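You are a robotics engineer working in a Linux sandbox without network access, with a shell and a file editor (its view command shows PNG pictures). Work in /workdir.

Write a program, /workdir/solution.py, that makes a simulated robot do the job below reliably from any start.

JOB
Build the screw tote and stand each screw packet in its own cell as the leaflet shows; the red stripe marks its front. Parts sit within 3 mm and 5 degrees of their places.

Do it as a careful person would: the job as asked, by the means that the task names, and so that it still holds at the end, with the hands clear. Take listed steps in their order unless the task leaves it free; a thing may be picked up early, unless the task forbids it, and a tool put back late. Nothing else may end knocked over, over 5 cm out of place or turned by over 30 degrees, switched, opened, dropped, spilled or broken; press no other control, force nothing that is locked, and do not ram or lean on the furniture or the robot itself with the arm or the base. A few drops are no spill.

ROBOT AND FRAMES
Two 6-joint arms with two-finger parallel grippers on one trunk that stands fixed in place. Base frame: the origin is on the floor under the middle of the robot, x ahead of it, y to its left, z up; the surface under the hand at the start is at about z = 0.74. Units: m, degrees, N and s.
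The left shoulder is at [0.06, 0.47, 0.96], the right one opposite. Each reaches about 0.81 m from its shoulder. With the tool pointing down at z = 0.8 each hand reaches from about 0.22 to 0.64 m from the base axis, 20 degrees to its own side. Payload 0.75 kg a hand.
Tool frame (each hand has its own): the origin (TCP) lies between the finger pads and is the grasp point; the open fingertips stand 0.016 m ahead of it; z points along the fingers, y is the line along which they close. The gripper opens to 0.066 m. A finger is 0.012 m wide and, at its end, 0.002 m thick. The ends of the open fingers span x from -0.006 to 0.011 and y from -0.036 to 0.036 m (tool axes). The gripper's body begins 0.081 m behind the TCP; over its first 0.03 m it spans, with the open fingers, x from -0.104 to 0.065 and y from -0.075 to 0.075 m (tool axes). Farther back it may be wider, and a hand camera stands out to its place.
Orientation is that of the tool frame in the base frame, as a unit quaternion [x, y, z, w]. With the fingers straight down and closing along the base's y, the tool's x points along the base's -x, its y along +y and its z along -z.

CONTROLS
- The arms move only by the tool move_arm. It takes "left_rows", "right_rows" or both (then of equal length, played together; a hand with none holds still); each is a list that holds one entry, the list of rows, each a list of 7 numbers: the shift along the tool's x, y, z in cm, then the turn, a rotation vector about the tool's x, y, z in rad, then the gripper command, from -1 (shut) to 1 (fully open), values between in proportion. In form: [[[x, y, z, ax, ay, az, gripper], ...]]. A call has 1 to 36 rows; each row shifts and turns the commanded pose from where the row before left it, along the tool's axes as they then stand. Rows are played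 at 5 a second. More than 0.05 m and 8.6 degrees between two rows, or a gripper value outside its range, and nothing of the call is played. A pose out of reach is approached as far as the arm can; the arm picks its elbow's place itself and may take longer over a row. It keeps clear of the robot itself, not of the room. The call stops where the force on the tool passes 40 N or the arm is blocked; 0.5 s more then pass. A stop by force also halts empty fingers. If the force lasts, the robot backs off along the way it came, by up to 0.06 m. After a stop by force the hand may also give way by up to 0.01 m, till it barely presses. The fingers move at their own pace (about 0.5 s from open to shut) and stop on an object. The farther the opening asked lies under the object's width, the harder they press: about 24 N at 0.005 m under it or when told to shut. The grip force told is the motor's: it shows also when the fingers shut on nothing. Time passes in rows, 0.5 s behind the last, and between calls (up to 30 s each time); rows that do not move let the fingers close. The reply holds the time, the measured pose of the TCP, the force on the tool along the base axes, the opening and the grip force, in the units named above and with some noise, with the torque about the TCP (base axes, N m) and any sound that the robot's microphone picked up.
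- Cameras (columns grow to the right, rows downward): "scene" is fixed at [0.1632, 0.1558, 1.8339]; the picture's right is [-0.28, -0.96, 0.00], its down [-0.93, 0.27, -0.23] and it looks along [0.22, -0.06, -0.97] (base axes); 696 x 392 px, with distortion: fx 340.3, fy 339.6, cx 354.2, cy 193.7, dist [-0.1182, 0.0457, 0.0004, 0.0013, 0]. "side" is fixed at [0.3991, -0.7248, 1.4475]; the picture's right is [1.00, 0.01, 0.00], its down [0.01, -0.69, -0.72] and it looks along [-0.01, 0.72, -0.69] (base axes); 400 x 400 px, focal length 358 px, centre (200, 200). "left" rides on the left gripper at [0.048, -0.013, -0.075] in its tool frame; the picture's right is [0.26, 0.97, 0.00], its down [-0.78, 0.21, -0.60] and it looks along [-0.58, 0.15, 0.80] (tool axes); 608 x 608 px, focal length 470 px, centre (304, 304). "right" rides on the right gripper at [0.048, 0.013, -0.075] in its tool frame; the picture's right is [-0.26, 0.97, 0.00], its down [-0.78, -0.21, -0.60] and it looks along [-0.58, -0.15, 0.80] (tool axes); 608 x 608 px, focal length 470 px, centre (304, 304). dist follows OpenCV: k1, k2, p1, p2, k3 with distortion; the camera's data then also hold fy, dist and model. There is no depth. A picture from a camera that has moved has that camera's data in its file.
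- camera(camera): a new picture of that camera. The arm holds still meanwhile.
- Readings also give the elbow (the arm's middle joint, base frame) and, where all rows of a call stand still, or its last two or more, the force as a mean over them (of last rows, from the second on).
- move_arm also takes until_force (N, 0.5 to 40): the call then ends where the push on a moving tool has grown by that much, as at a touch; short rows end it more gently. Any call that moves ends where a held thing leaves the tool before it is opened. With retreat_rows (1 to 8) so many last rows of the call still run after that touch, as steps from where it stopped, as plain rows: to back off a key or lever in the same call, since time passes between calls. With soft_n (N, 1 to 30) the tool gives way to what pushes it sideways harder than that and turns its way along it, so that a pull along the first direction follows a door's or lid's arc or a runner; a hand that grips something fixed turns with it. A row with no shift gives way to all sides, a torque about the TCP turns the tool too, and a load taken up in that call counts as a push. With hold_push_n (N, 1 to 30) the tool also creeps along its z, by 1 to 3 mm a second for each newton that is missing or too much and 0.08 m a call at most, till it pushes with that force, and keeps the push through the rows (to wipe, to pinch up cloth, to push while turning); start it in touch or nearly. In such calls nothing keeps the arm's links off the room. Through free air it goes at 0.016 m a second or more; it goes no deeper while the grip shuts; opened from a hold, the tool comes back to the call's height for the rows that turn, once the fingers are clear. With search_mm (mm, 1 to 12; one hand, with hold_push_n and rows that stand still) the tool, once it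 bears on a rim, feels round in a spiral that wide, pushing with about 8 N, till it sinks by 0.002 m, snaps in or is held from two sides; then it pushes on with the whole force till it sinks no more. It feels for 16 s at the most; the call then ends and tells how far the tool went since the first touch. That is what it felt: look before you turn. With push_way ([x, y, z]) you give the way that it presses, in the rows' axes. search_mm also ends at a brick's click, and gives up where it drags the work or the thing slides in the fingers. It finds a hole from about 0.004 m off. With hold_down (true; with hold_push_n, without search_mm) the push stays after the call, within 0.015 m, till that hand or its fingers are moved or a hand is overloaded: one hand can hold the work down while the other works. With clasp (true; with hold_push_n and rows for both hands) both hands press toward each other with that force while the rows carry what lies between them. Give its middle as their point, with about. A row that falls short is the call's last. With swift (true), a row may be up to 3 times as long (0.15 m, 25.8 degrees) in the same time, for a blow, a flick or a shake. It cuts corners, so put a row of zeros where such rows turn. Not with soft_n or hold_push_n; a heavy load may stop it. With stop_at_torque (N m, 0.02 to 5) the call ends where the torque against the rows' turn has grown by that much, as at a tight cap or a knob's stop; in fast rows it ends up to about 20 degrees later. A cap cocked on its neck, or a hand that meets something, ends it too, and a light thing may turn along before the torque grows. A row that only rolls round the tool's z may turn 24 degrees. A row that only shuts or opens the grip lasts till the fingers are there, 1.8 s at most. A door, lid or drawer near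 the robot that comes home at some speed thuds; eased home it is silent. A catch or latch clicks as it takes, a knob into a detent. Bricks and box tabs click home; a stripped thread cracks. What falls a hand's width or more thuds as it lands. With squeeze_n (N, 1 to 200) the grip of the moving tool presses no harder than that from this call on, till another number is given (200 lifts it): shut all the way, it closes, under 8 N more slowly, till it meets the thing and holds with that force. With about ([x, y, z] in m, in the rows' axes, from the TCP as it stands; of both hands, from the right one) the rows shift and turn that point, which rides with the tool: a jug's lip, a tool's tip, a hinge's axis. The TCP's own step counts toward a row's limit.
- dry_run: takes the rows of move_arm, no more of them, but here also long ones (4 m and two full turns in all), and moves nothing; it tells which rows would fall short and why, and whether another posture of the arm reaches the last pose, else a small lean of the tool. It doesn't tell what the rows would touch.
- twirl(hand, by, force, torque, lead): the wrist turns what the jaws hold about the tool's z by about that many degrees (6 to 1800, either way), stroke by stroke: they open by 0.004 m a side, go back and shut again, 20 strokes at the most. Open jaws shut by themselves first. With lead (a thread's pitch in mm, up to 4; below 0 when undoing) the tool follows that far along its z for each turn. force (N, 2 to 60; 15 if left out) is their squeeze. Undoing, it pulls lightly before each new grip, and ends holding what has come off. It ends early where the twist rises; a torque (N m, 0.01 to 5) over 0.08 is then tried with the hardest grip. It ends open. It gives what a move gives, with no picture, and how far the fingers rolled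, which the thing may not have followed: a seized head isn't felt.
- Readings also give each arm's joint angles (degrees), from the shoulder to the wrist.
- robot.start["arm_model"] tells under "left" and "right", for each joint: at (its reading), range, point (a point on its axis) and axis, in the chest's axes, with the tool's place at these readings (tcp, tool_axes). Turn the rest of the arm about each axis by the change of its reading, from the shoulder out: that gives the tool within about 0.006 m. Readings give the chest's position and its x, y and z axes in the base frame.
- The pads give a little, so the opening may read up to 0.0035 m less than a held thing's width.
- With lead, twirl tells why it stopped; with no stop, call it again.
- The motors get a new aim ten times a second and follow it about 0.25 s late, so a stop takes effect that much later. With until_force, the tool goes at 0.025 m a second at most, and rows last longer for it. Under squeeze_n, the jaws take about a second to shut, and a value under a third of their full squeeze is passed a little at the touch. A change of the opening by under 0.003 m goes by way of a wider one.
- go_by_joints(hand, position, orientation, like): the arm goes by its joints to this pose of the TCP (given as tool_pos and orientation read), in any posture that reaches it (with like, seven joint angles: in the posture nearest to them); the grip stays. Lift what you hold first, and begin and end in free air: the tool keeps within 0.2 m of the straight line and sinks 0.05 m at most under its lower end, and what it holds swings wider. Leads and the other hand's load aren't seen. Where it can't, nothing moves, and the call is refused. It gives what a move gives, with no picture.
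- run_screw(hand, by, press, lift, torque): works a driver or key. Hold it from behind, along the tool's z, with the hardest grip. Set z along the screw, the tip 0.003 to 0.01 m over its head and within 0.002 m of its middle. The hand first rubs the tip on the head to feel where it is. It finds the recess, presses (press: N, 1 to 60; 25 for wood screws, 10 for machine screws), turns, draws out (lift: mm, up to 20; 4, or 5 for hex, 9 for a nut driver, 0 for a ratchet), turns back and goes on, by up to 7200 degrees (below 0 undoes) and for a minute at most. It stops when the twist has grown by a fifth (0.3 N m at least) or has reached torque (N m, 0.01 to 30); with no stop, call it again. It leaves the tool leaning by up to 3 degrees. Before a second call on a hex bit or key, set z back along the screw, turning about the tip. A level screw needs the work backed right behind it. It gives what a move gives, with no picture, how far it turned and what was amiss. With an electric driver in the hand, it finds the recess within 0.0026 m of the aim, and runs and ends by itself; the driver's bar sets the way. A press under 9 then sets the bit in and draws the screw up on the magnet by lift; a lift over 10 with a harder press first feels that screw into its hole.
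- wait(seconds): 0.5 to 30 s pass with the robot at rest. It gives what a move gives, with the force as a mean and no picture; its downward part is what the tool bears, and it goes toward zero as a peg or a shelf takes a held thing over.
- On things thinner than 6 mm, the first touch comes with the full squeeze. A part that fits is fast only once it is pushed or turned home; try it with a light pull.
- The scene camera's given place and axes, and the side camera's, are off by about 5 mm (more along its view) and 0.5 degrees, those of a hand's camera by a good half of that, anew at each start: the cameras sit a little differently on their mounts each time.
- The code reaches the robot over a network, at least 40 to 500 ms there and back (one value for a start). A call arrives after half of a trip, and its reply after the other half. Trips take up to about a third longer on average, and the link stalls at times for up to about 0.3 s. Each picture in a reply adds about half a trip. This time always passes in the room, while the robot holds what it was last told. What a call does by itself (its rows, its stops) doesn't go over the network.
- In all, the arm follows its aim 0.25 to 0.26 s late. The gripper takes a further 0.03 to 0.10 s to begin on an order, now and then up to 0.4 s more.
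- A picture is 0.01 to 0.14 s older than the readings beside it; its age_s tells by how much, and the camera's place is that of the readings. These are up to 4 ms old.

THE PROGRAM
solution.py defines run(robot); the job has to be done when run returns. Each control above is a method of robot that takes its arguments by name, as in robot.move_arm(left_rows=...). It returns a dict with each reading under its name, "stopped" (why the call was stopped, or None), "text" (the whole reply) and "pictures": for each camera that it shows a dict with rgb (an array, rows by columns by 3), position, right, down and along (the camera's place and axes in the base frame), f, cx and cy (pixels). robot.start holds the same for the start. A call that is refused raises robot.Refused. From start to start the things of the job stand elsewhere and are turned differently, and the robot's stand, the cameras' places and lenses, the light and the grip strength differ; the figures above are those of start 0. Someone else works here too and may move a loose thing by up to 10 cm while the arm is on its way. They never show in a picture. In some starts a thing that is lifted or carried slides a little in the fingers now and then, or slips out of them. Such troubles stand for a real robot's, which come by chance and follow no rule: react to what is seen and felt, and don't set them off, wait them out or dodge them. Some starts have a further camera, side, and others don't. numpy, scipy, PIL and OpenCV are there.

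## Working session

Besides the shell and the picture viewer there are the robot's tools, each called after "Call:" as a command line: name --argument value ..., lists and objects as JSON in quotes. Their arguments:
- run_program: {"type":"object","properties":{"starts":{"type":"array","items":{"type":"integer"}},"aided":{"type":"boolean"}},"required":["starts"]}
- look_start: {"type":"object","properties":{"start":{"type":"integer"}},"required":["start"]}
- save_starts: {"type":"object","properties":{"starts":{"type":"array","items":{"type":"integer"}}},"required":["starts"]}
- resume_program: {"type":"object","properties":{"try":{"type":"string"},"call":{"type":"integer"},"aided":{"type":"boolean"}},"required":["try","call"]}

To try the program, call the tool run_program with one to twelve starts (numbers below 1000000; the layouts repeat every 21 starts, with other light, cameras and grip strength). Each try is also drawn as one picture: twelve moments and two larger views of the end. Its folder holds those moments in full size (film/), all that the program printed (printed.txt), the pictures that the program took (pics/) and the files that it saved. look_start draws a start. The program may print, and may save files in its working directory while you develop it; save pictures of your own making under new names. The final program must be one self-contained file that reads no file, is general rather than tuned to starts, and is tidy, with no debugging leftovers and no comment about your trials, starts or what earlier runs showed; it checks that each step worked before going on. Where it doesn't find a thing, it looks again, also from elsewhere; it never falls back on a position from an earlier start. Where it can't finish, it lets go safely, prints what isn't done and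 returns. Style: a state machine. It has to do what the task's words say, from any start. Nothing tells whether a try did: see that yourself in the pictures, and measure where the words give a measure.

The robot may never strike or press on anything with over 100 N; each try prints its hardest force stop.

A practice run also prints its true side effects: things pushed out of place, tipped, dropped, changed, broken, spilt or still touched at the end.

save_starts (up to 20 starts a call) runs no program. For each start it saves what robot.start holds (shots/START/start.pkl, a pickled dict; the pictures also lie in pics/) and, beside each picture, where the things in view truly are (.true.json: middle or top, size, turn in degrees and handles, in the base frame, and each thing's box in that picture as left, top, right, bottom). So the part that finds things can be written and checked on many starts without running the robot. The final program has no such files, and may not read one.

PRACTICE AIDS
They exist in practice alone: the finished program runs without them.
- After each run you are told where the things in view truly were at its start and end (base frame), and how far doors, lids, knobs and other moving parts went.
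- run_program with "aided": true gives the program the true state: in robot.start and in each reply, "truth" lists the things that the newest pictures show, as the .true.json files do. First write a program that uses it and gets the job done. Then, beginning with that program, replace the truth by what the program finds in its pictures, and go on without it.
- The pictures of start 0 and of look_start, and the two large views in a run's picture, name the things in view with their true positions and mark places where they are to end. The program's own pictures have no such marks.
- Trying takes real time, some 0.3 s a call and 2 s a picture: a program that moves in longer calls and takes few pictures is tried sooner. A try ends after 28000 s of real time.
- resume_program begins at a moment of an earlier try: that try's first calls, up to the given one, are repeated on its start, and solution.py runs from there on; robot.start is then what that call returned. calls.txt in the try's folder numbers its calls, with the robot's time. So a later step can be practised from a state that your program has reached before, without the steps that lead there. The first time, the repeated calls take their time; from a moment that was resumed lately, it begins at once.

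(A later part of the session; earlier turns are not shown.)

```bash
cd /workdir && wc -l src/*.py && cat src/a_base.py src/b_parts.py
```

```text
   117 src/a_base.py
   212 src/b_parts.py
   146 src/c_belief.py
   319 src/d_vision.py
   254 src/e_arm.py
   259 src/f_room.py
   254 src/g_plan.py
   320 src/h_skills.py
   355 src/i_job.py
    28 src/x_draw.py
    70 src/y_log.py
  2334 total
"""Builds the screw tote and stands each screw packet in the cell that the leaflet gives it.

One Kalman filter holds the poses of all things together with the errors of both arms and all
cameras, and is fed by fitting the known edges of the parts to the pictures. Grasps, views and
paths are planned against that model. A state machine (class Job) runs the work.
"""
import collections
import contextlib
import functools
import itertools
import math

import cv2
import numpy as np
from scipy.spatial.transform import Rotation

MM, DEG = 1e-3, math.pi / 180
TABLE_Z = 0.74
X, Y, Z = np.eye(3)
IDENTITY = np.eye(4)
RANDOM = np.random.default_rng(0)
norm = np.linalg.norm


class Trouble(Exception):
    """A step did not work."""


class Missing(Trouble):
    """A thing is not where it was believed to be."""


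# ---------------------------------------------------------------------------------------------
# Poses: 4 x 4 matrices, or arrays of them
# ---------------------------------------------------------------------------------------------

def unit(v):
    return v / (norm(v, axis=-1, keepdims=True) + 1e-12)


def dot(a, b):
    return np.einsum('...i,...i->...', a, b)


def shift(v):
    v = np.asarray(v, float)
    pose = np.broadcast_to(IDENTITY, v.shape[:-1] + (4, 4)).copy()
    pose[..., :3, 3] = v
    return pose


def turn(rotation_vector):
    v = np.array(rotation_vector, float)
    pose = shift(0 * v)
    pose[..., :3, :3] = Rotation.from_rotvec(v.reshape(-1, 3)).as_matrix().reshape(v.shape + (3,))
    return pose


def about(axis, angle):
    """The turn about the x (0), y (1) or z (2) axis."""
    pose = np.broadcast_to(IDENTITY, np.shape(angle) + (4, 4)).copy()
    i, j = (axis + 1) % 3, (axis + 2) % 3
    pose[..., i, i] = pose[..., j, j] = np.cos(angle)
    pose[..., j, i] = np.sin(angle)
    pose[..., i, j] = -pose[..., j, i]
    return pose


def motion(six):
    """The pose made of a shift and a rotation vector."""
    pose = turn(six[..., 3:])
    pose[..., :3, 3] = six[..., :3]
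    return pose


def inverse(pose):
    return np.linalg.inv(pose)


def offset(start, end):
    """The shift and rotation vector, in the axes of start, that lead to end."""
    step = inverse(start) @ end
    return np.concatenate([step[..., :3, 3], Rotation.from_matrix(step[..., :3, :3]).as_rotvec()], -1)


def rotate(pose, vectors):
    return vectors @ np.swapaxes(pose[..., :3, :3], -1, -2)


def carry(pose, points):
    return rotate(pose, points) + (pose[..., None, :3, 3] if np.ndim(points) > 1 else pose[..., :3, 3])


def adjoint(pose):
    """Maps a small motion in the axes of pose to the same motion in the outer axes."""
    out = np.zeros((6, 6))
    x, y, z = pose[:3, 3]
    out[:3, :3] = out[3:, 3:] = pose[:3, :3]
    out[:3, 3:] = np.array([[0, -z, y], [z, 0, -x], [-y, x, 0]]) @ pose[:3, :3]
    return out


def raised(pose, height):
    return shift(np.multiply.outer(height, Z)) @ pose


def heading(pose):
    return math.atan2(pose[1, 0], pose[0, 0])


def spread(millimetres, degrees):
    """Six standard deviations of a pose."""
    return np.r_[np.broadcast_to(millimetres, 3) * MM, np.broadcast_to(degrees, 3) * DEG]


def grid(*axes):
    return np.array(list(itertools.product(*axes)), float)
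# ---------------------------------------------------------------------------------------------
# The kit: shapes (given in mm) and their places on the tote's floor
# ---------------------------------------------------------------------------------------------

# Lowest hue, highest hue and least saturation of each material.
TINTS = {'red': (-14, 13, .45), 'orange': (15, 33, .6), 'yellow': (41, 68, .5), 'green': (95, 160, .28),
         'blue': (205, 238, .33), 'purple': (248, 300, .28), 'pine': (31, 62, .25), 'brown': (15, 34, .27),
         'wood': (15, 55, .27)}
COLOURS = tuple(TINTS)[:6]
HALF_TURN = about(2, math.pi)


def rectangle(half_x, half_y, x=0, y=0):
    return [(x - half_x, y - half_y), (x + half_x, y - half_y), (x + half_x, y + half_y), (x - half_x, y + half_y)]


def circle(radius, x=0, y=0):
    return [(x + radius * math.cos(a), y + radius * math.sin(a)) for a in np.arange(10) * 36 * DEG]


def mirrored(right_half):
    return list(right_half) + [(-x, y) for x, y in reversed(right_half)]


class Shape:
    """Edges to fit, tinted points to recognise, boxes to keep clear of and spots to pinch."""

    def __init__(self, kind, tint, symmetries=(), lying=(), step=5):
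        self.kind, self.tint, self.step = kind, tint, step
        self.name = f'{tint} packet' if kind == 'packet' else kind
        self.turns = [IDENTITY, *symmetries]
        self.attitudes = [IDENTITY] + [about(axis, math.pi / 2) for axis in lying]
        self.facings = [IDENTITY]           # the ways round that differ only in small marks
        self.edges = np.zeros((0, 4, 3))    # point, tangent and the normals of the two faces
        self.radius = np.zeros(0)           # of the outline of a round peg
        self.segment = np.zeros(0, int)
        self.boxes = np.zeros((0, 2, 3))    # middle and half size
        self.paint = np.zeros((0, 3))
        self.paint_tint = np.zeros(0, int)
        self.pinches = []

    def edge(self, a, b, normal_a, normal_b, radius=0):
        a, b = np.array(a, float), np.array(b, float)
        length = norm(b - a)
        count = max(round(length / self.step), min(3, round(length / 2.5)), 1)
        rows = [[(a + (b - a) * (i + .7) / (count + .4)) * MM, unit(b - a), normal_a, normal_b] for i in range(count)]
        self.edges = np.concatenate([self.edges, rows])
        self.radius = np.r_[self.radius, [radius * MM] * count]
        self.segment = np.r_[self.segment, [self.segment.max(initial=-1) + 1] * count]

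    def prism(self, outline, low, high, axes=(X, Y, Z), caps=(-1, 1), sides=True):
        """The edges of an outline (anticlockwise; a hole's clockwise) drawn out along the third axis."""
        corners, up = np.array(outline, float) @ np.array(axes[:2]), axes[2]
        for a, b, c in zip(corners, np.roll(corners, -1, 0), np.roll(corners, -2, 0)):
            out, next_out = np.cross(unit(b - a), up), np.cross(unit(c - b), up)
            for cap in caps:
                level = up * (high if cap > 0 else low)
                self.edge(a + level, b + level, cap * up, out)
            if sides and np.cross(out, next_out) @ up > .9:
                self.edge(b + up * low, b + up * high, out, next_out)
        return self

    def hole(self, outline, low, high, caps=(1,), axes=(X, Y, Z)):
        return self.prism(outline[::-1], low, high, axes, caps, sides=False)

    def tinted(self, points, tint):
        self.paint = np.concatenate([self.paint, points * MM])
        self.paint_tint = np.r_[self.paint_tint, [list(TINTS).index(tint)] * len(points)]
        return self

    def box(self, half_x, half_y, low, high, y=0, painted=True):
        middle, half = np.array([0, y, (low + high) / 2]), np.array([half_x, half_y, (high - low) / 2])
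        self.boxes = np.concatenate([self.boxes, [[middle * MM, half * MM]]])
        counts = np.round(np.sqrt(half / 1.8)).astype(int)
        points = middle + half * grid(*[(2 * np.arange(n) + 1) / n - 1 for n in counts])
        return self.tinted(points, self.tint) if painted else self

    def block(self, half_x, half_y, low, high, caps=(-1, 1)):
        return self.prism(rectangle(half_x, half_y), low, high, caps=caps).box(half_x, half_y, low, high)

    def pinch(self, points, closing, width, cost=0.0):
        self.pinches += [(np.array(p) * MM, closing, width * MM, cost) for p in points]
        return self

    def add(self, other, pose, hidden):
        """Takes in another shape, less the points that are hidden."""
        edges, boxes = rotate(pose, other.edges), np.abs(rotate(pose, other.boxes))
        edges[:, 0], boxes[:, 0] = carry(pose, other.edges[:, 0]), carry(pose, other.boxes[:, 0])
        paint = carry(pose, other.paint)
        edge_shown, paint_shown = ~hidden(edges[:, 0]), ~hidden(paint) & (other.paint[:, 2] >= other.middle[2])
        self.edges = np.concatenate([self.edges, edges[edge_shown]])
        self.radius = np.r_[self.radius, other.radius[edge_shown]]
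        self.boxes = np.concatenate([self.boxes, boxes])
        self.paint = np.concatenate([self.paint, paint[paint_shown]])
        self.paint_tint = np.r_[self.paint_tint, other.paint_tint[paint_shown]]

    def corners(self):
        return (self.boxes[:, :1] + self.boxes[:, 1:] * grid(*[(-1, 1)] * 3)).reshape(-1, 3)

    def middle(self):
        return (self.corners.min(0) + self.corners.max(0)) / 2

    def size(self):
        return norm(self.corners - self.middle, axis=1).max()

    def symmetries(self):
        return shift(self.middle) @ np.array(self.turns) @ shift(-self.middle)

    def nearest(self, pose, other):
        """Of the poses that look like this one, that which is turned least against the other."""
        return max(pose @ self.symmetries, key=lambda twin: np.sum(twin[:3, :3] * other[:3, :3]))

    def resting(self, attitude, spot, level=TABLE_Z):
        """The pose with this attitude whose middle is over the spot and whose foot is on the level."""
        height = level - rotate(attitude, self.corners - self.middle)[..., 2].min(-1)
        return shift(spot * [1, 1, 0] + np.multiply.outer(height, Z)) @ attitude @ shift(-self.middle)


POST_X, POST_Y, SLOT_X, CELL_X, CELL_Y = 107, 62, 33, 65.4, 29
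TENON, POST_TOP, PEG_TOP, SLOT_DEPTH, RACK_FOOT, RACK_PITCH = 13.7, 44.3, 63.3, 10, 8, 40
HOLDER_HOLES, HOLDER_HEIGHT = (-82.5, -27.5, 27.5, 82.5), 20
UPRIGHT = (X, Z, -Y)
ANY_WAY_UP = [about(axis, math.pi) for axis in range(3)]


def floor_shape():
    shape = Shape('floor', 'pine', step=7).prism(rectangle(125, 80), -14, 0, caps=(1,)).box(125, 80, -18, 0)
    for x, y in grid((-POST_X, POST_X), (-POST_Y, POST_Y)):
        shape.hole(rectangle(7.3, 7.3, x, y), 0, 0)
    for x in (-SLOT_X, SLOT_X):
        shape.hole(rectangle(3.3, 58.5, x), 0, 0)
    for a, b in itertools.pairwise([(-50, -80, 0), (-50, -68.5, 0), (50, -68.5, 0), (50, -80, 0)]):
        shape.edge(a, b, Z, Z)
    for y in (0, 20, 38):
        shape.pinch({(0, -y, -1.5), (0, y, -1.5)}, X, 2 * SLOT_X - 6.6, y / 200)
    return shape.tinted(grid(range(-35, 36, 10), (-77, -75, -73), [0]), 'red')


def post_shape():
    """The grooves face +x and +y."""
    gap, root = 3.5, 6
    body = [(-11, -11), (11, -11), (11, -gap), (root, -gap), (root, gap), (11, gap),
            (11, 11), (gap, 11), (gap, root), (-gap, root), (-gap, 11), (-11, 11)]
    shape = Shape('post', 'brown', lying=[0], step=4).prism(body, 0, POST_TOP).box(11, 11, 0, POST_TOP)
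    shape.facings = about(2, np.arange(4) * math.pi / 2)
    shape.block(7, 7, -TENON, 0, caps=(-1,)).box(2.8, 2.8, POST_TOP, PEG_TOP)
    for radius in (-4, 4):
        shape.edge((0, 0, POST_TOP), (0, 0, PEG_TOP - 2), 0 * Z, 0 * Z, radius)
    for closing in (X, Y):
        shape.pinch([(0, 0, 30)], closing, 22).pinch([(0, 0, 38), (0, 0, 8)], closing, 22, .6)
    for angle in np.arange(0, 180, 22.5) * DEG:
        shape.pinch([(0, 0, POST_TOP + 8)], rotate(about(2, angle), X), 8, 3)
    return shape


def board_shape(kind, tint, half, height, top=(), symmetries=ANY_WAY_UP):
    outline = mirrored([(half - 3, 0), (half, 3), (half, height - 3), (half - 3, height), *top])
    shape = Shape(kind, tint, symmetries, [0]).prism(outline, -3, 3, UPRIGHT, sides=False).box(half, 3, 0, height)
    for x in np.arange(13 if top else 0, half - 8, 15):
        shape.pinch({(side * x, 0, z) for side in (-1, 1) for z in (13, height - 13)}, Y, 6, (x / 45) ** 2)
    return shape


def handle_shape():
    outline = mirrored([(27.3, 0), (29.3, 2), (29.3, 21.7), (36.7, 21.7), (36.7, 2), (38.7, 0), (103, 0), (103, 43),
                        (92.6, 43), (62.7, 105.5), (48.7, 115.4)])
    shape = Shape('handle', 'brown', [HALF_TURN], [0]).prism(outline, -3, 3, UPRIGHT, sides=False)
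    for y, (z, normal) in itertools.product((-3, 3), ((72.5, Z), (97.6, -Z))):
        shape.edge((-28, y, z), (28, y, z), Y * y / 3, normal)
    shape.box(103, 3, 0, 44).box(85, 3, 44, 73).box(70, 3, 73, 98, painted=False).box(58, 3, 98, 115.4)
    shape.pinch([(0, 0, 104)], Y, 6).pinch([(-30, 0, 104), (30, 0, 104)], Y, 6, .6)
    return shape.pinch([(side * x, 0, z) for side in (-1, 1) for x, z in ((56, 88), (70, 58), (88, 25))], Y, 6, 2)


def rail_shape():
    shape = Shape('rail', 'brown', ANY_WAY_UP, [0]).block(74, 11, 0, 16)
    for x in (-POST_Y, POST_Y):
        shape.hole(circle(4.8, x), 0, 16, caps=(-1, 1))
    for x in (0, -20, 20, -45, 45):
        shape.pinch([(x, 0, 8)], Y, 22, (x / 35) ** 2).pinch([(x, 0, 8)], Z, 16, (x / 35) ** 2)
    return shape


def packet_shape(colour):
    shape = Shape('packet', colour, [HALF_TURN], [0, 1]).block(26, 21, 0, 66)
    shape.facings = [IDENTITY, raised(about(1, math.pi), .066)]
    shape.pinch([(0, y, 59.5) for y in (-9, 9)], X, 52, .5).pinch([(0, y, 54) for y in (-9, 9)], X, 52, .3)
    for z in (14, 33, 52):
        shape.pinch([(0, 0, z)], X, 52).pinch([(0, 0, z)], Y, 42)
    return shape


def holder_shape():
    shape = Shape('holder', 'pine', [HALF_TURN], step=7).block(105, 20, 0, HOLDER_HEIGHT)
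    for x in HOLDER_HOLES:
        shape.hole(rectangle(8, 8, x), 0, HOLDER_HEIGHT)
    return shape.pinch([(0, 0, 10)], Y, 40).pinch([(-40, 0, 10), (40, 0, 10)], Y, 40, 1)


FLOOR, POST, HANDLE, RAIL, HOLDER = floor_shape(), post_shape(), handle_shape(), rail_shape(), holder_shape()
LONG_WALL, SHORT_WALL = board_shape('long wall', 'pine', 100.5, 44), board_shape('short wall', 'pine', 55.5, 44)
DIVIDER = board_shape('divider', 'brown', 58, 52.4, [(5.7, 52.4), (3.7, 50.4), (3.7, 30.6)], [HALF_TURN])
BOARDS = (LONG_WALL, SHORT_WALL, DIVIDER, HANDLE)
PACKETS = {colour: packet_shape(colour) for colour in COLOURS}
RACK = Shape('rack', 'wood').box(50, 136, 0, 23)
HOLDER_SLOTS = [(POST, pose) for pose in shift(grid(HOLDER_HOLES, [0], [HOLDER_HEIGHT]) * MM)]
RACK_SLOTS = [(shape, shift(np.array([0, (i - 3) * RACK_PITCH, RACK_FOOT]) * MM)) for i, shape in
              enumerate([LONG_WALL, LONG_WALL, SHORT_WALL, SHORT_WALL, DIVIDER, DIVIDER, HANDLE])]
```

```bash
cd /workdir && cat src/g_plan.py
```

```text
# ---------------------------------------------------------------------------------------------
# Planning: grasps, places to set things down, paths and views
# ---------------------------------------------------------------------------------------------

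PINCH = FINGERTIP - 3 * MM * Z
STAND_OFF = .05
DOWN = about(1, math.pi)
TOOL_ATTITUDES = np.array([about(2, way) @ about(1, -lean) @ about(2, roll - way) @ DOWN
                           for lean in np.arange(0, 76, 15) * DEG for roll in np.arange(0, 360, 22.5) * DEG
                           for way in np.arange(0, 360 if lean else 1, 30) * DEG])
Grasps = collections.namedtuple('Grasps', 'poses widths costs')
Carry = collections.namedtuple('Carry', 'arm grasp width target final')


@functools.cache
def grasps(shape):
    """All tool poses, in the shape's axes, that pinch it."""
    poses, widths, costs = [], [], []
    own = Solids([(shape, IDENTITY)])
    for (point, closing, width, cost), side in itertools.product(shape.pinches, (-1, 1)):
        square = shift(point)
        ahead = X if closing[2] else -Z
        square[:3, :3] = np.array([np.cross(side * closing, ahead), side * closing, ahead]).T
        tools = square @ about(1, np.arange(0, 360, 15) * DEG) @ shift(-PINCH)
        balls = hand_balls(round(width + 2 * MM, 4))
        room = own.distance(carry(tools, balls[:, :3]).reshape(-1, 3)).reshape(len(tools), -1) - balls[:, 3]
        for tool in tools[(room.min(1) > 0) | (shape is FLOOR)]:
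            poses.append(tool)
            widths.append(width)
            costs.append(cost)
    return Grasps(np.array(poses), np.array(widths), np.array(costs))


def opening(shape, width):
    """How wide the fingers come up to a thing."""
    return min(width + (4.5 if shape is FLOOR else 11) * MM, OPEN)


def release(shape, width):
    """How wide the fingers leave a thing that sits in the tote."""
    return width + (2 if shape.kind == 'packet' else 7) * MM


class Planner:
    def __init__(self, room):
        self.room = room
        self.whim = 0.0     # chance that is added to all costs, so that a retry goes another way

    @staticmethod
    def gap(arm, joints, width, solids):
        """How near the arm comes to the solids or the table, for each set of joint angles."""
        middles, radii = arm.balls(joints, width)
        distance = solids.distance(middles.reshape(-1, 3), .11).reshape(middles.shape[:-1])
        return (np.minimum(distance, middles[..., 2] - TABLE_Z) - radii).min(-1)

    @staticmethod
    def apart(arm, joints):
        """How near the arm comes to the other one."""
        other = arm.other
        mine, my_radii = arm.balls(joints, arm.grip)
        theirs, their_radii = other.balls(np.array([other.joints, *other.claims]), other.width)
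        theirs, their_radii = np.concatenate(theirs), np.tile(their_radii, len(theirs))
        squares = dot(mine, mine)[..., None] + dot(theirs, theirs) - 2 * mine @ theirs.T
        return (np.sqrt(np.abs(squares)) - my_radii[:, None] - their_radii).min((-1, -2))

    def clearance(self, arm, path, solids):
        gaps = np.minimum(self.gap(arm, path, max(arm.grip, arm.width), solids), self.apart(arm, path) - .025)
        if arm.held:
            shape = arm.held.shape
            points = carry(arm.tool_at(path) @ arm.held.local, np.vstack([shape.corners, shape.edges[::3, 0]]))
            distance = solids.distance(points.reshape(-1, 3)).reshape(points.shape[:-1])
            gaps = np.minimum(gaps, np.minimum(distance, points[..., 2] - TABLE_Z).min(-1))
        return gaps

    @staticmethod
    def paced(arm, corners):
        """Joint angles, one set a row, that lead through the corners and ease in and out."""
        fine = np.concatenate([np.linspace(a, b, 12) for a, b in itertools.pairwise(corners)])
        poses = arm.tool_at(fine)
        steps = offset(poses[:-1], poses[1:])
        rows = np.r_[0, np.cumsum(np.maximum(norm(steps[:, :3], axis=1) / .04, norm(steps[:, 3:], axis=1) / .13) + 1e-9)]
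        count = int(rows[-1]) + 3
        pace = np.minimum(np.minimum(np.arange(count), np.arange(count)[::-1]) + 1, 3)
        return np.array([np.interp(np.cumsum(pace) / pace.sum() * rows[-1], rows, column) for column in fine.T]).T

    def route(self, arm, goal):
        """A free path to these joint angles, or None."""
        solids = self.room.solids([arm.held])
        ends = np.array([arm.joints, goal])
        tools, end_gaps = arm.tool_at(ends), self.clearance(arm, ends, solids)
        margin = .018 + min(2 * arm.tool.doubt()[:3].max(), .02)

        def via(pose):
            return np.clip(arm.solve(pose), LOWEST, HIGHEST)

        def detours():
            for a, b in sorted(itertools.product((0, .03, .06, .1, .15, .2), repeat=2), key=sum):
                yield [via(raised(tool, lift)) for tool, lift in zip(tools, (a, b)) if lift]
            for back, lift in itertools.product((.08, .15, .25), (.02, .08)):
                yield [via(shift(back * unit((arm.shoulder - tool[:3, 3]) * [1, 1, 0]) + lift * Z) @ tool) for tool in tools]
            for _ in range(80):
                first, last = (via(shift(RANDOM.uniform((-.07, -.07, .02), (.05, .07, .2))) @ tool) for tool in tools)
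                yield [first, np.clip((first + last) / 2 + RANDOM.normal(0, .3, 6), LOWEST, HIGHEST), last]

        for detour in detours():
            path = self.paced(arm, [ends[0], *detour, goal])
            dense = np.concatenate([path, (path[1:] + path[:-1]) / 2])
            away = norm(arm.tool_at(dense)[:, None, :3, 3] - tools[:, :3, 3], axis=2)
            if (self.clearance(arm, dense, solids) > np.minimum((end_gaps + .15 * away).min(1) - 3 * MM, margin)).all():
                return path
        return None

    def viewpoint(self, arm, points, distance, dislike, solids):
        """Joint angles from which the arm's camera sees the points, and their cost; dislike rates the direction of sight."""
        target = points.mean(0)
        ray = unit(rotate(arm.camera.local, np.array([0, -.2, 1])))
        poses, costs = [], []
        for stretch in (1, 1.2, 1.45, 1.8, 2.3):
            pose = shift(target) @ TOOL_ATTITUDES @ shift(-arm.camera.local[:3, 3] - ray * distance * stretch)
            poses.append(pose)
            costs.append(2 * (stretch - 1) + .5 * (1 + pose[:, 2, 2]) + dislike(rotate(pose, ray), pose))
        poses, costs = np.concatenate(poses), np.concatenate(costs)
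        joints = arm.solve(poses)
        costs += self.whim * RANDOM.random(len(costs))
        costs = np.where(arm.leeway(joints) > 2 * DEG, costs + .15 * np.abs(joints - arm.joints).max(1), np.inf)
        obstacles, margin = self.room.solids(), .02 + min(3 * arm.tool.doubt()[:3].max(), .04)
        middles, radii = arm.other.balls(arm.other.joints, arm.other.width)
        best, least = None, np.inf
        for batch in np.array_split(np.argsort(costs), 80):
            batch = batch[costs[batch] < least]
            if not len(batch):
                break
            free = (self.apart(arm, joints[batch]) > .05) & (self.gap(arm, joints[batch], OPEN, obstacles) > margin)
            for i in batch[free]:
                eye = (poses[i] @ arm.camera.local)[:3, 3]
                rays = points - eye
                nearest = eye + np.clip((middles - eye) @ rays.T / dot(rays, rays), 0, 1)[..., None] * rays
                hidden = (norm(nearest - middles[:, None], axis=2) < radii[:, None]).any(0)
                cost = costs[i] + 4 * np.mean(hidden | (solids or obstacles).hide(eye, points))
                if cost < least:
                    best, least = joints[i], cost
        return best, least

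    def ease(self, shape, poses):
        """For each pose, the cost of each arm's grasps as far as the joints go: [pose, arm and grasp]."""
        hold = grasps(shape)
        lean = np.arccos(np.clip(-poses[:, 2, :3] @ hold.poses[:, :3, 2].T, -1, 1))
        out = np.full((len(poses), 2, len(hold.poses)), np.inf)
        for side, arm in enumerate(self.room.arms):
            wrists = carry(poses, hold.poses[:, :3, 3] - HAND * hold.poses[:, :3, 2])
            which = np.nonzero((lean < 77 * DEG) & (norm(wrists - arm.shoulder, axis=2) < .615))
            joints = arm.solve(poses[which[0]] @ hold.poses[which[1]])
            leeway = arm.leeway(joints)
            cost = hold.costs[which[1]] + (lean[which] / (38 * DEG)) ** 2 + np.maximum(1 - leeway / (12 * DEG), 0) ** 2
            out[which[0], side, which[1]] = np.where(leeway > DEG, cost, np.inf)
        return (out + self.whim * RANDOM.random(out.shape[1:])).reshape(len(poses), -1)

    def crowding(self, shape, pose, costs, solids, spread_to, rise=.025):
        """Adds to one pose's grasp costs what stands in the hand's way."""
        hold, costs = grasps(shape), costs.reshape(2, -1).copy()
        for (side, arm), width in itertools.product(enumerate(self.room.arms), np.unique(hold.widths)):
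            for step, lift, fingers, least in ((0, 0, spread_to(shape, width), 0), (0, rise, width, .001),
                                               (.02, 0, spread_to(shape, width), .001), (STAND_OFF, 0, width + .015, .004)):
                which = np.flatnonzero(np.isfinite(costs[side]) & (hold.widths == width))
                if len(which):
                    joints = arm.solve(raised(pose, lift) @ hold.poses[which] @ shift(-step * Z))
                    gap = np.where(arm.leeway(joints) > -DEG, self.gap(arm, joints, fingers, solids), -1)
                    costs[side, which] += np.where(gap > least, np.maximum(1 - gap / .008, 0) ** 2, np.inf)
        return costs.ravel()

    def places(self, thing, attitudes, reserved, prefer, count):
        """Free poses on the table, on so many spots, and what speaks against each."""
        cell, shape = .01, thing.shape
        xs, ys = (np.arange(*span, cell) for span in WORK_AREA.T)
        cells = grid(xs, ys, [TABLE_Z + .015])
        free = np.minimum(self.room.solids([thing]).distance(cells), self.room.inside_table(cells) + .01)
        free = np.minimum(free, Solids(reserved).distance(cells) - .02).reshape(len(xs), len(ys)).astype(np.float32)
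        spots = cells[free.ravel() > .035][::3]
        if not len(spots):
            raise Trouble('there is no free spot on the table')
        turns = (about(2, np.arange(0, 360, 30) * DEG)[:, None] @ np.array(attitudes)).reshape(-1, 4, 4)
        outline = rotate(turns, shape.edges[some(len(shape.edges), 40), 0] - shape.middle)
        outline = np.concatenate([outline, rotate(turns, shape.corners - shape.middle)], 1)
        gaps = sample(free, (((spots[:, None, None] + outline)[..., :2] - WORK_AREA[0]) / cell)[..., ::-1]).min(2)
        costs = np.where(gaps > .025, prefer(spots)[:, None] + 2 * np.maximum(1 - gaps / .055, 0), np.inf)
        chosen = []
        for i in np.argsort(costs.min(1)):
            if len(chosen) < count and norm(spots[chosen] - spots[i], axis=1).min(initial=1) > .055:
                chosen.append(i)
        spot, way = np.nonzero(np.isfinite(costs[chosen]))
        return shape.resting(turns[way], spots[chosen][spot]), costs[chosen][spot, way]

    def carry(self, thing, goals, goal_costs=0, rise=None, reserved=(), direct=False):
        """The first move of the cheapest way to bring a thing to one of the goals, which are seats
        in the tote if they are entered from a rise. Unless direct, it may lead to a place for a new grasp."""
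        shape, solids = thing.shape, self.room.solids([thing])
        poses = np.concatenate([[thing.pose], goals])
        costs, tolls = self.ease(shape, poses), np.r_[np.inf, np.broadcast_to(goal_costs, len(goals))]
        checked, staged = set(), False
        while True:
            ends = slice(1, 1 + len(goals))
            steps = (1 if rise is None else 1.5) * costs[ends] + tolls[ends, None]
            layers = [(steps.min(0), steps.argmin(0) + 1, None)]
            for _ in range(2 * staged):
                onward = costs + layers[-1][0]
                steps = costs + (tolls + onward.min(1))[:, None]
                steps[:ends.stop] = np.inf
                layers.append((steps.min(0), steps.argmin(0), onward.argmin(1)))
            totals = np.array([costs[0] + layer[0] for layer in layers])
            depth, first = np.unravel_index(totals.argmin(), totals.shape)
            if totals.min() > 5 and not (staged or direct):
                attitudes = [level(goals[0]), level(thing.pose)]
                attitudes = attitudes[:1 + (attitudes[0][2, :3] @ attitudes[1][2, :3] < .9)]
                middle = (thing.middle + 2 * goals[:, :3, 3].mean(0)) / 3
                more, toll = self.places(thing, attitudes, reserved, lambda spots: 2 * norm(spots - middle, axis=1), 30)
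                poses, tolls, staged = np.concatenate([poses, more]), np.r_[tolls, toll + 3.5], True
                costs = np.concatenate([costs, self.ease(shape, more)])
                continue
            if not np.isfinite(totals.min()):
                raise Trouble(f'no way is found to move the {thing.name}')
            stops, grasp = [0], first
            for _, where, next_grasp in layers[depth::-1]:
                stops.append(where[grasp])
                grasp = None if next_grasp is None else next_grasp[stops[-1]]
            if checked.issuperset(stops):
                hold = grasps(shape)
                side, index = divmod(first, len(hold.poses))
                self.note = (round(totals.min(), 1), depth)
                return Carry(self.room.arms[side], hold.poses[index], hold.widths[index], poses[stops[1]], depth == 0)
            for i in set(stops) - checked:
                seat = rise is not None and ends.start <= i < ends.stop
                costs[i] = self.crowding(shape, poses[i], costs[i], solids, *((release, rise) if seat else (opening,)))
                checked.add(i)

    def aside(self, move):
        """A move that sets the held thing down on a free spot, as it now lies in the fingers."""
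        arm, thing = move.arm, move.arm.held
        attitudes = [level(move.target), level(thing.pose)]
        poses, costs = self.places(thing, attitudes, (), lambda spots: 3 * np.abs(norm(spots - arm.shoulder, axis=1) - .5), 30)
        tools = poses @ inverse(thing.local)
        joints = arm.solve(tools)
        able = (arm.leeway(joints) > 4 * DEG) & (self.gap(arm, joints, OPEN, self.room.solids([thing])) > 0)
        if not able.any():
            raise Trouble(f'there is no place to set the {thing.name} down')
        costs += 3 * tools[:, 2, 2] + self.whim * RANDOM.random(len(costs))
        return move._replace(target=poses[np.where(able, costs, np.inf).argmin()], final=False)


def level(pose):
    """The turn that keeps the same face of a thing up, laid square to the room."""
    up = np.round(pose[2, :3] / np.abs(pose[2, :3]).max() * .5001)
    out = IDENTITY.copy()
    out[:3, :3] = [np.roll(up, 1), np.cross(up, np.roll(up, 1)), up]
    return out
```

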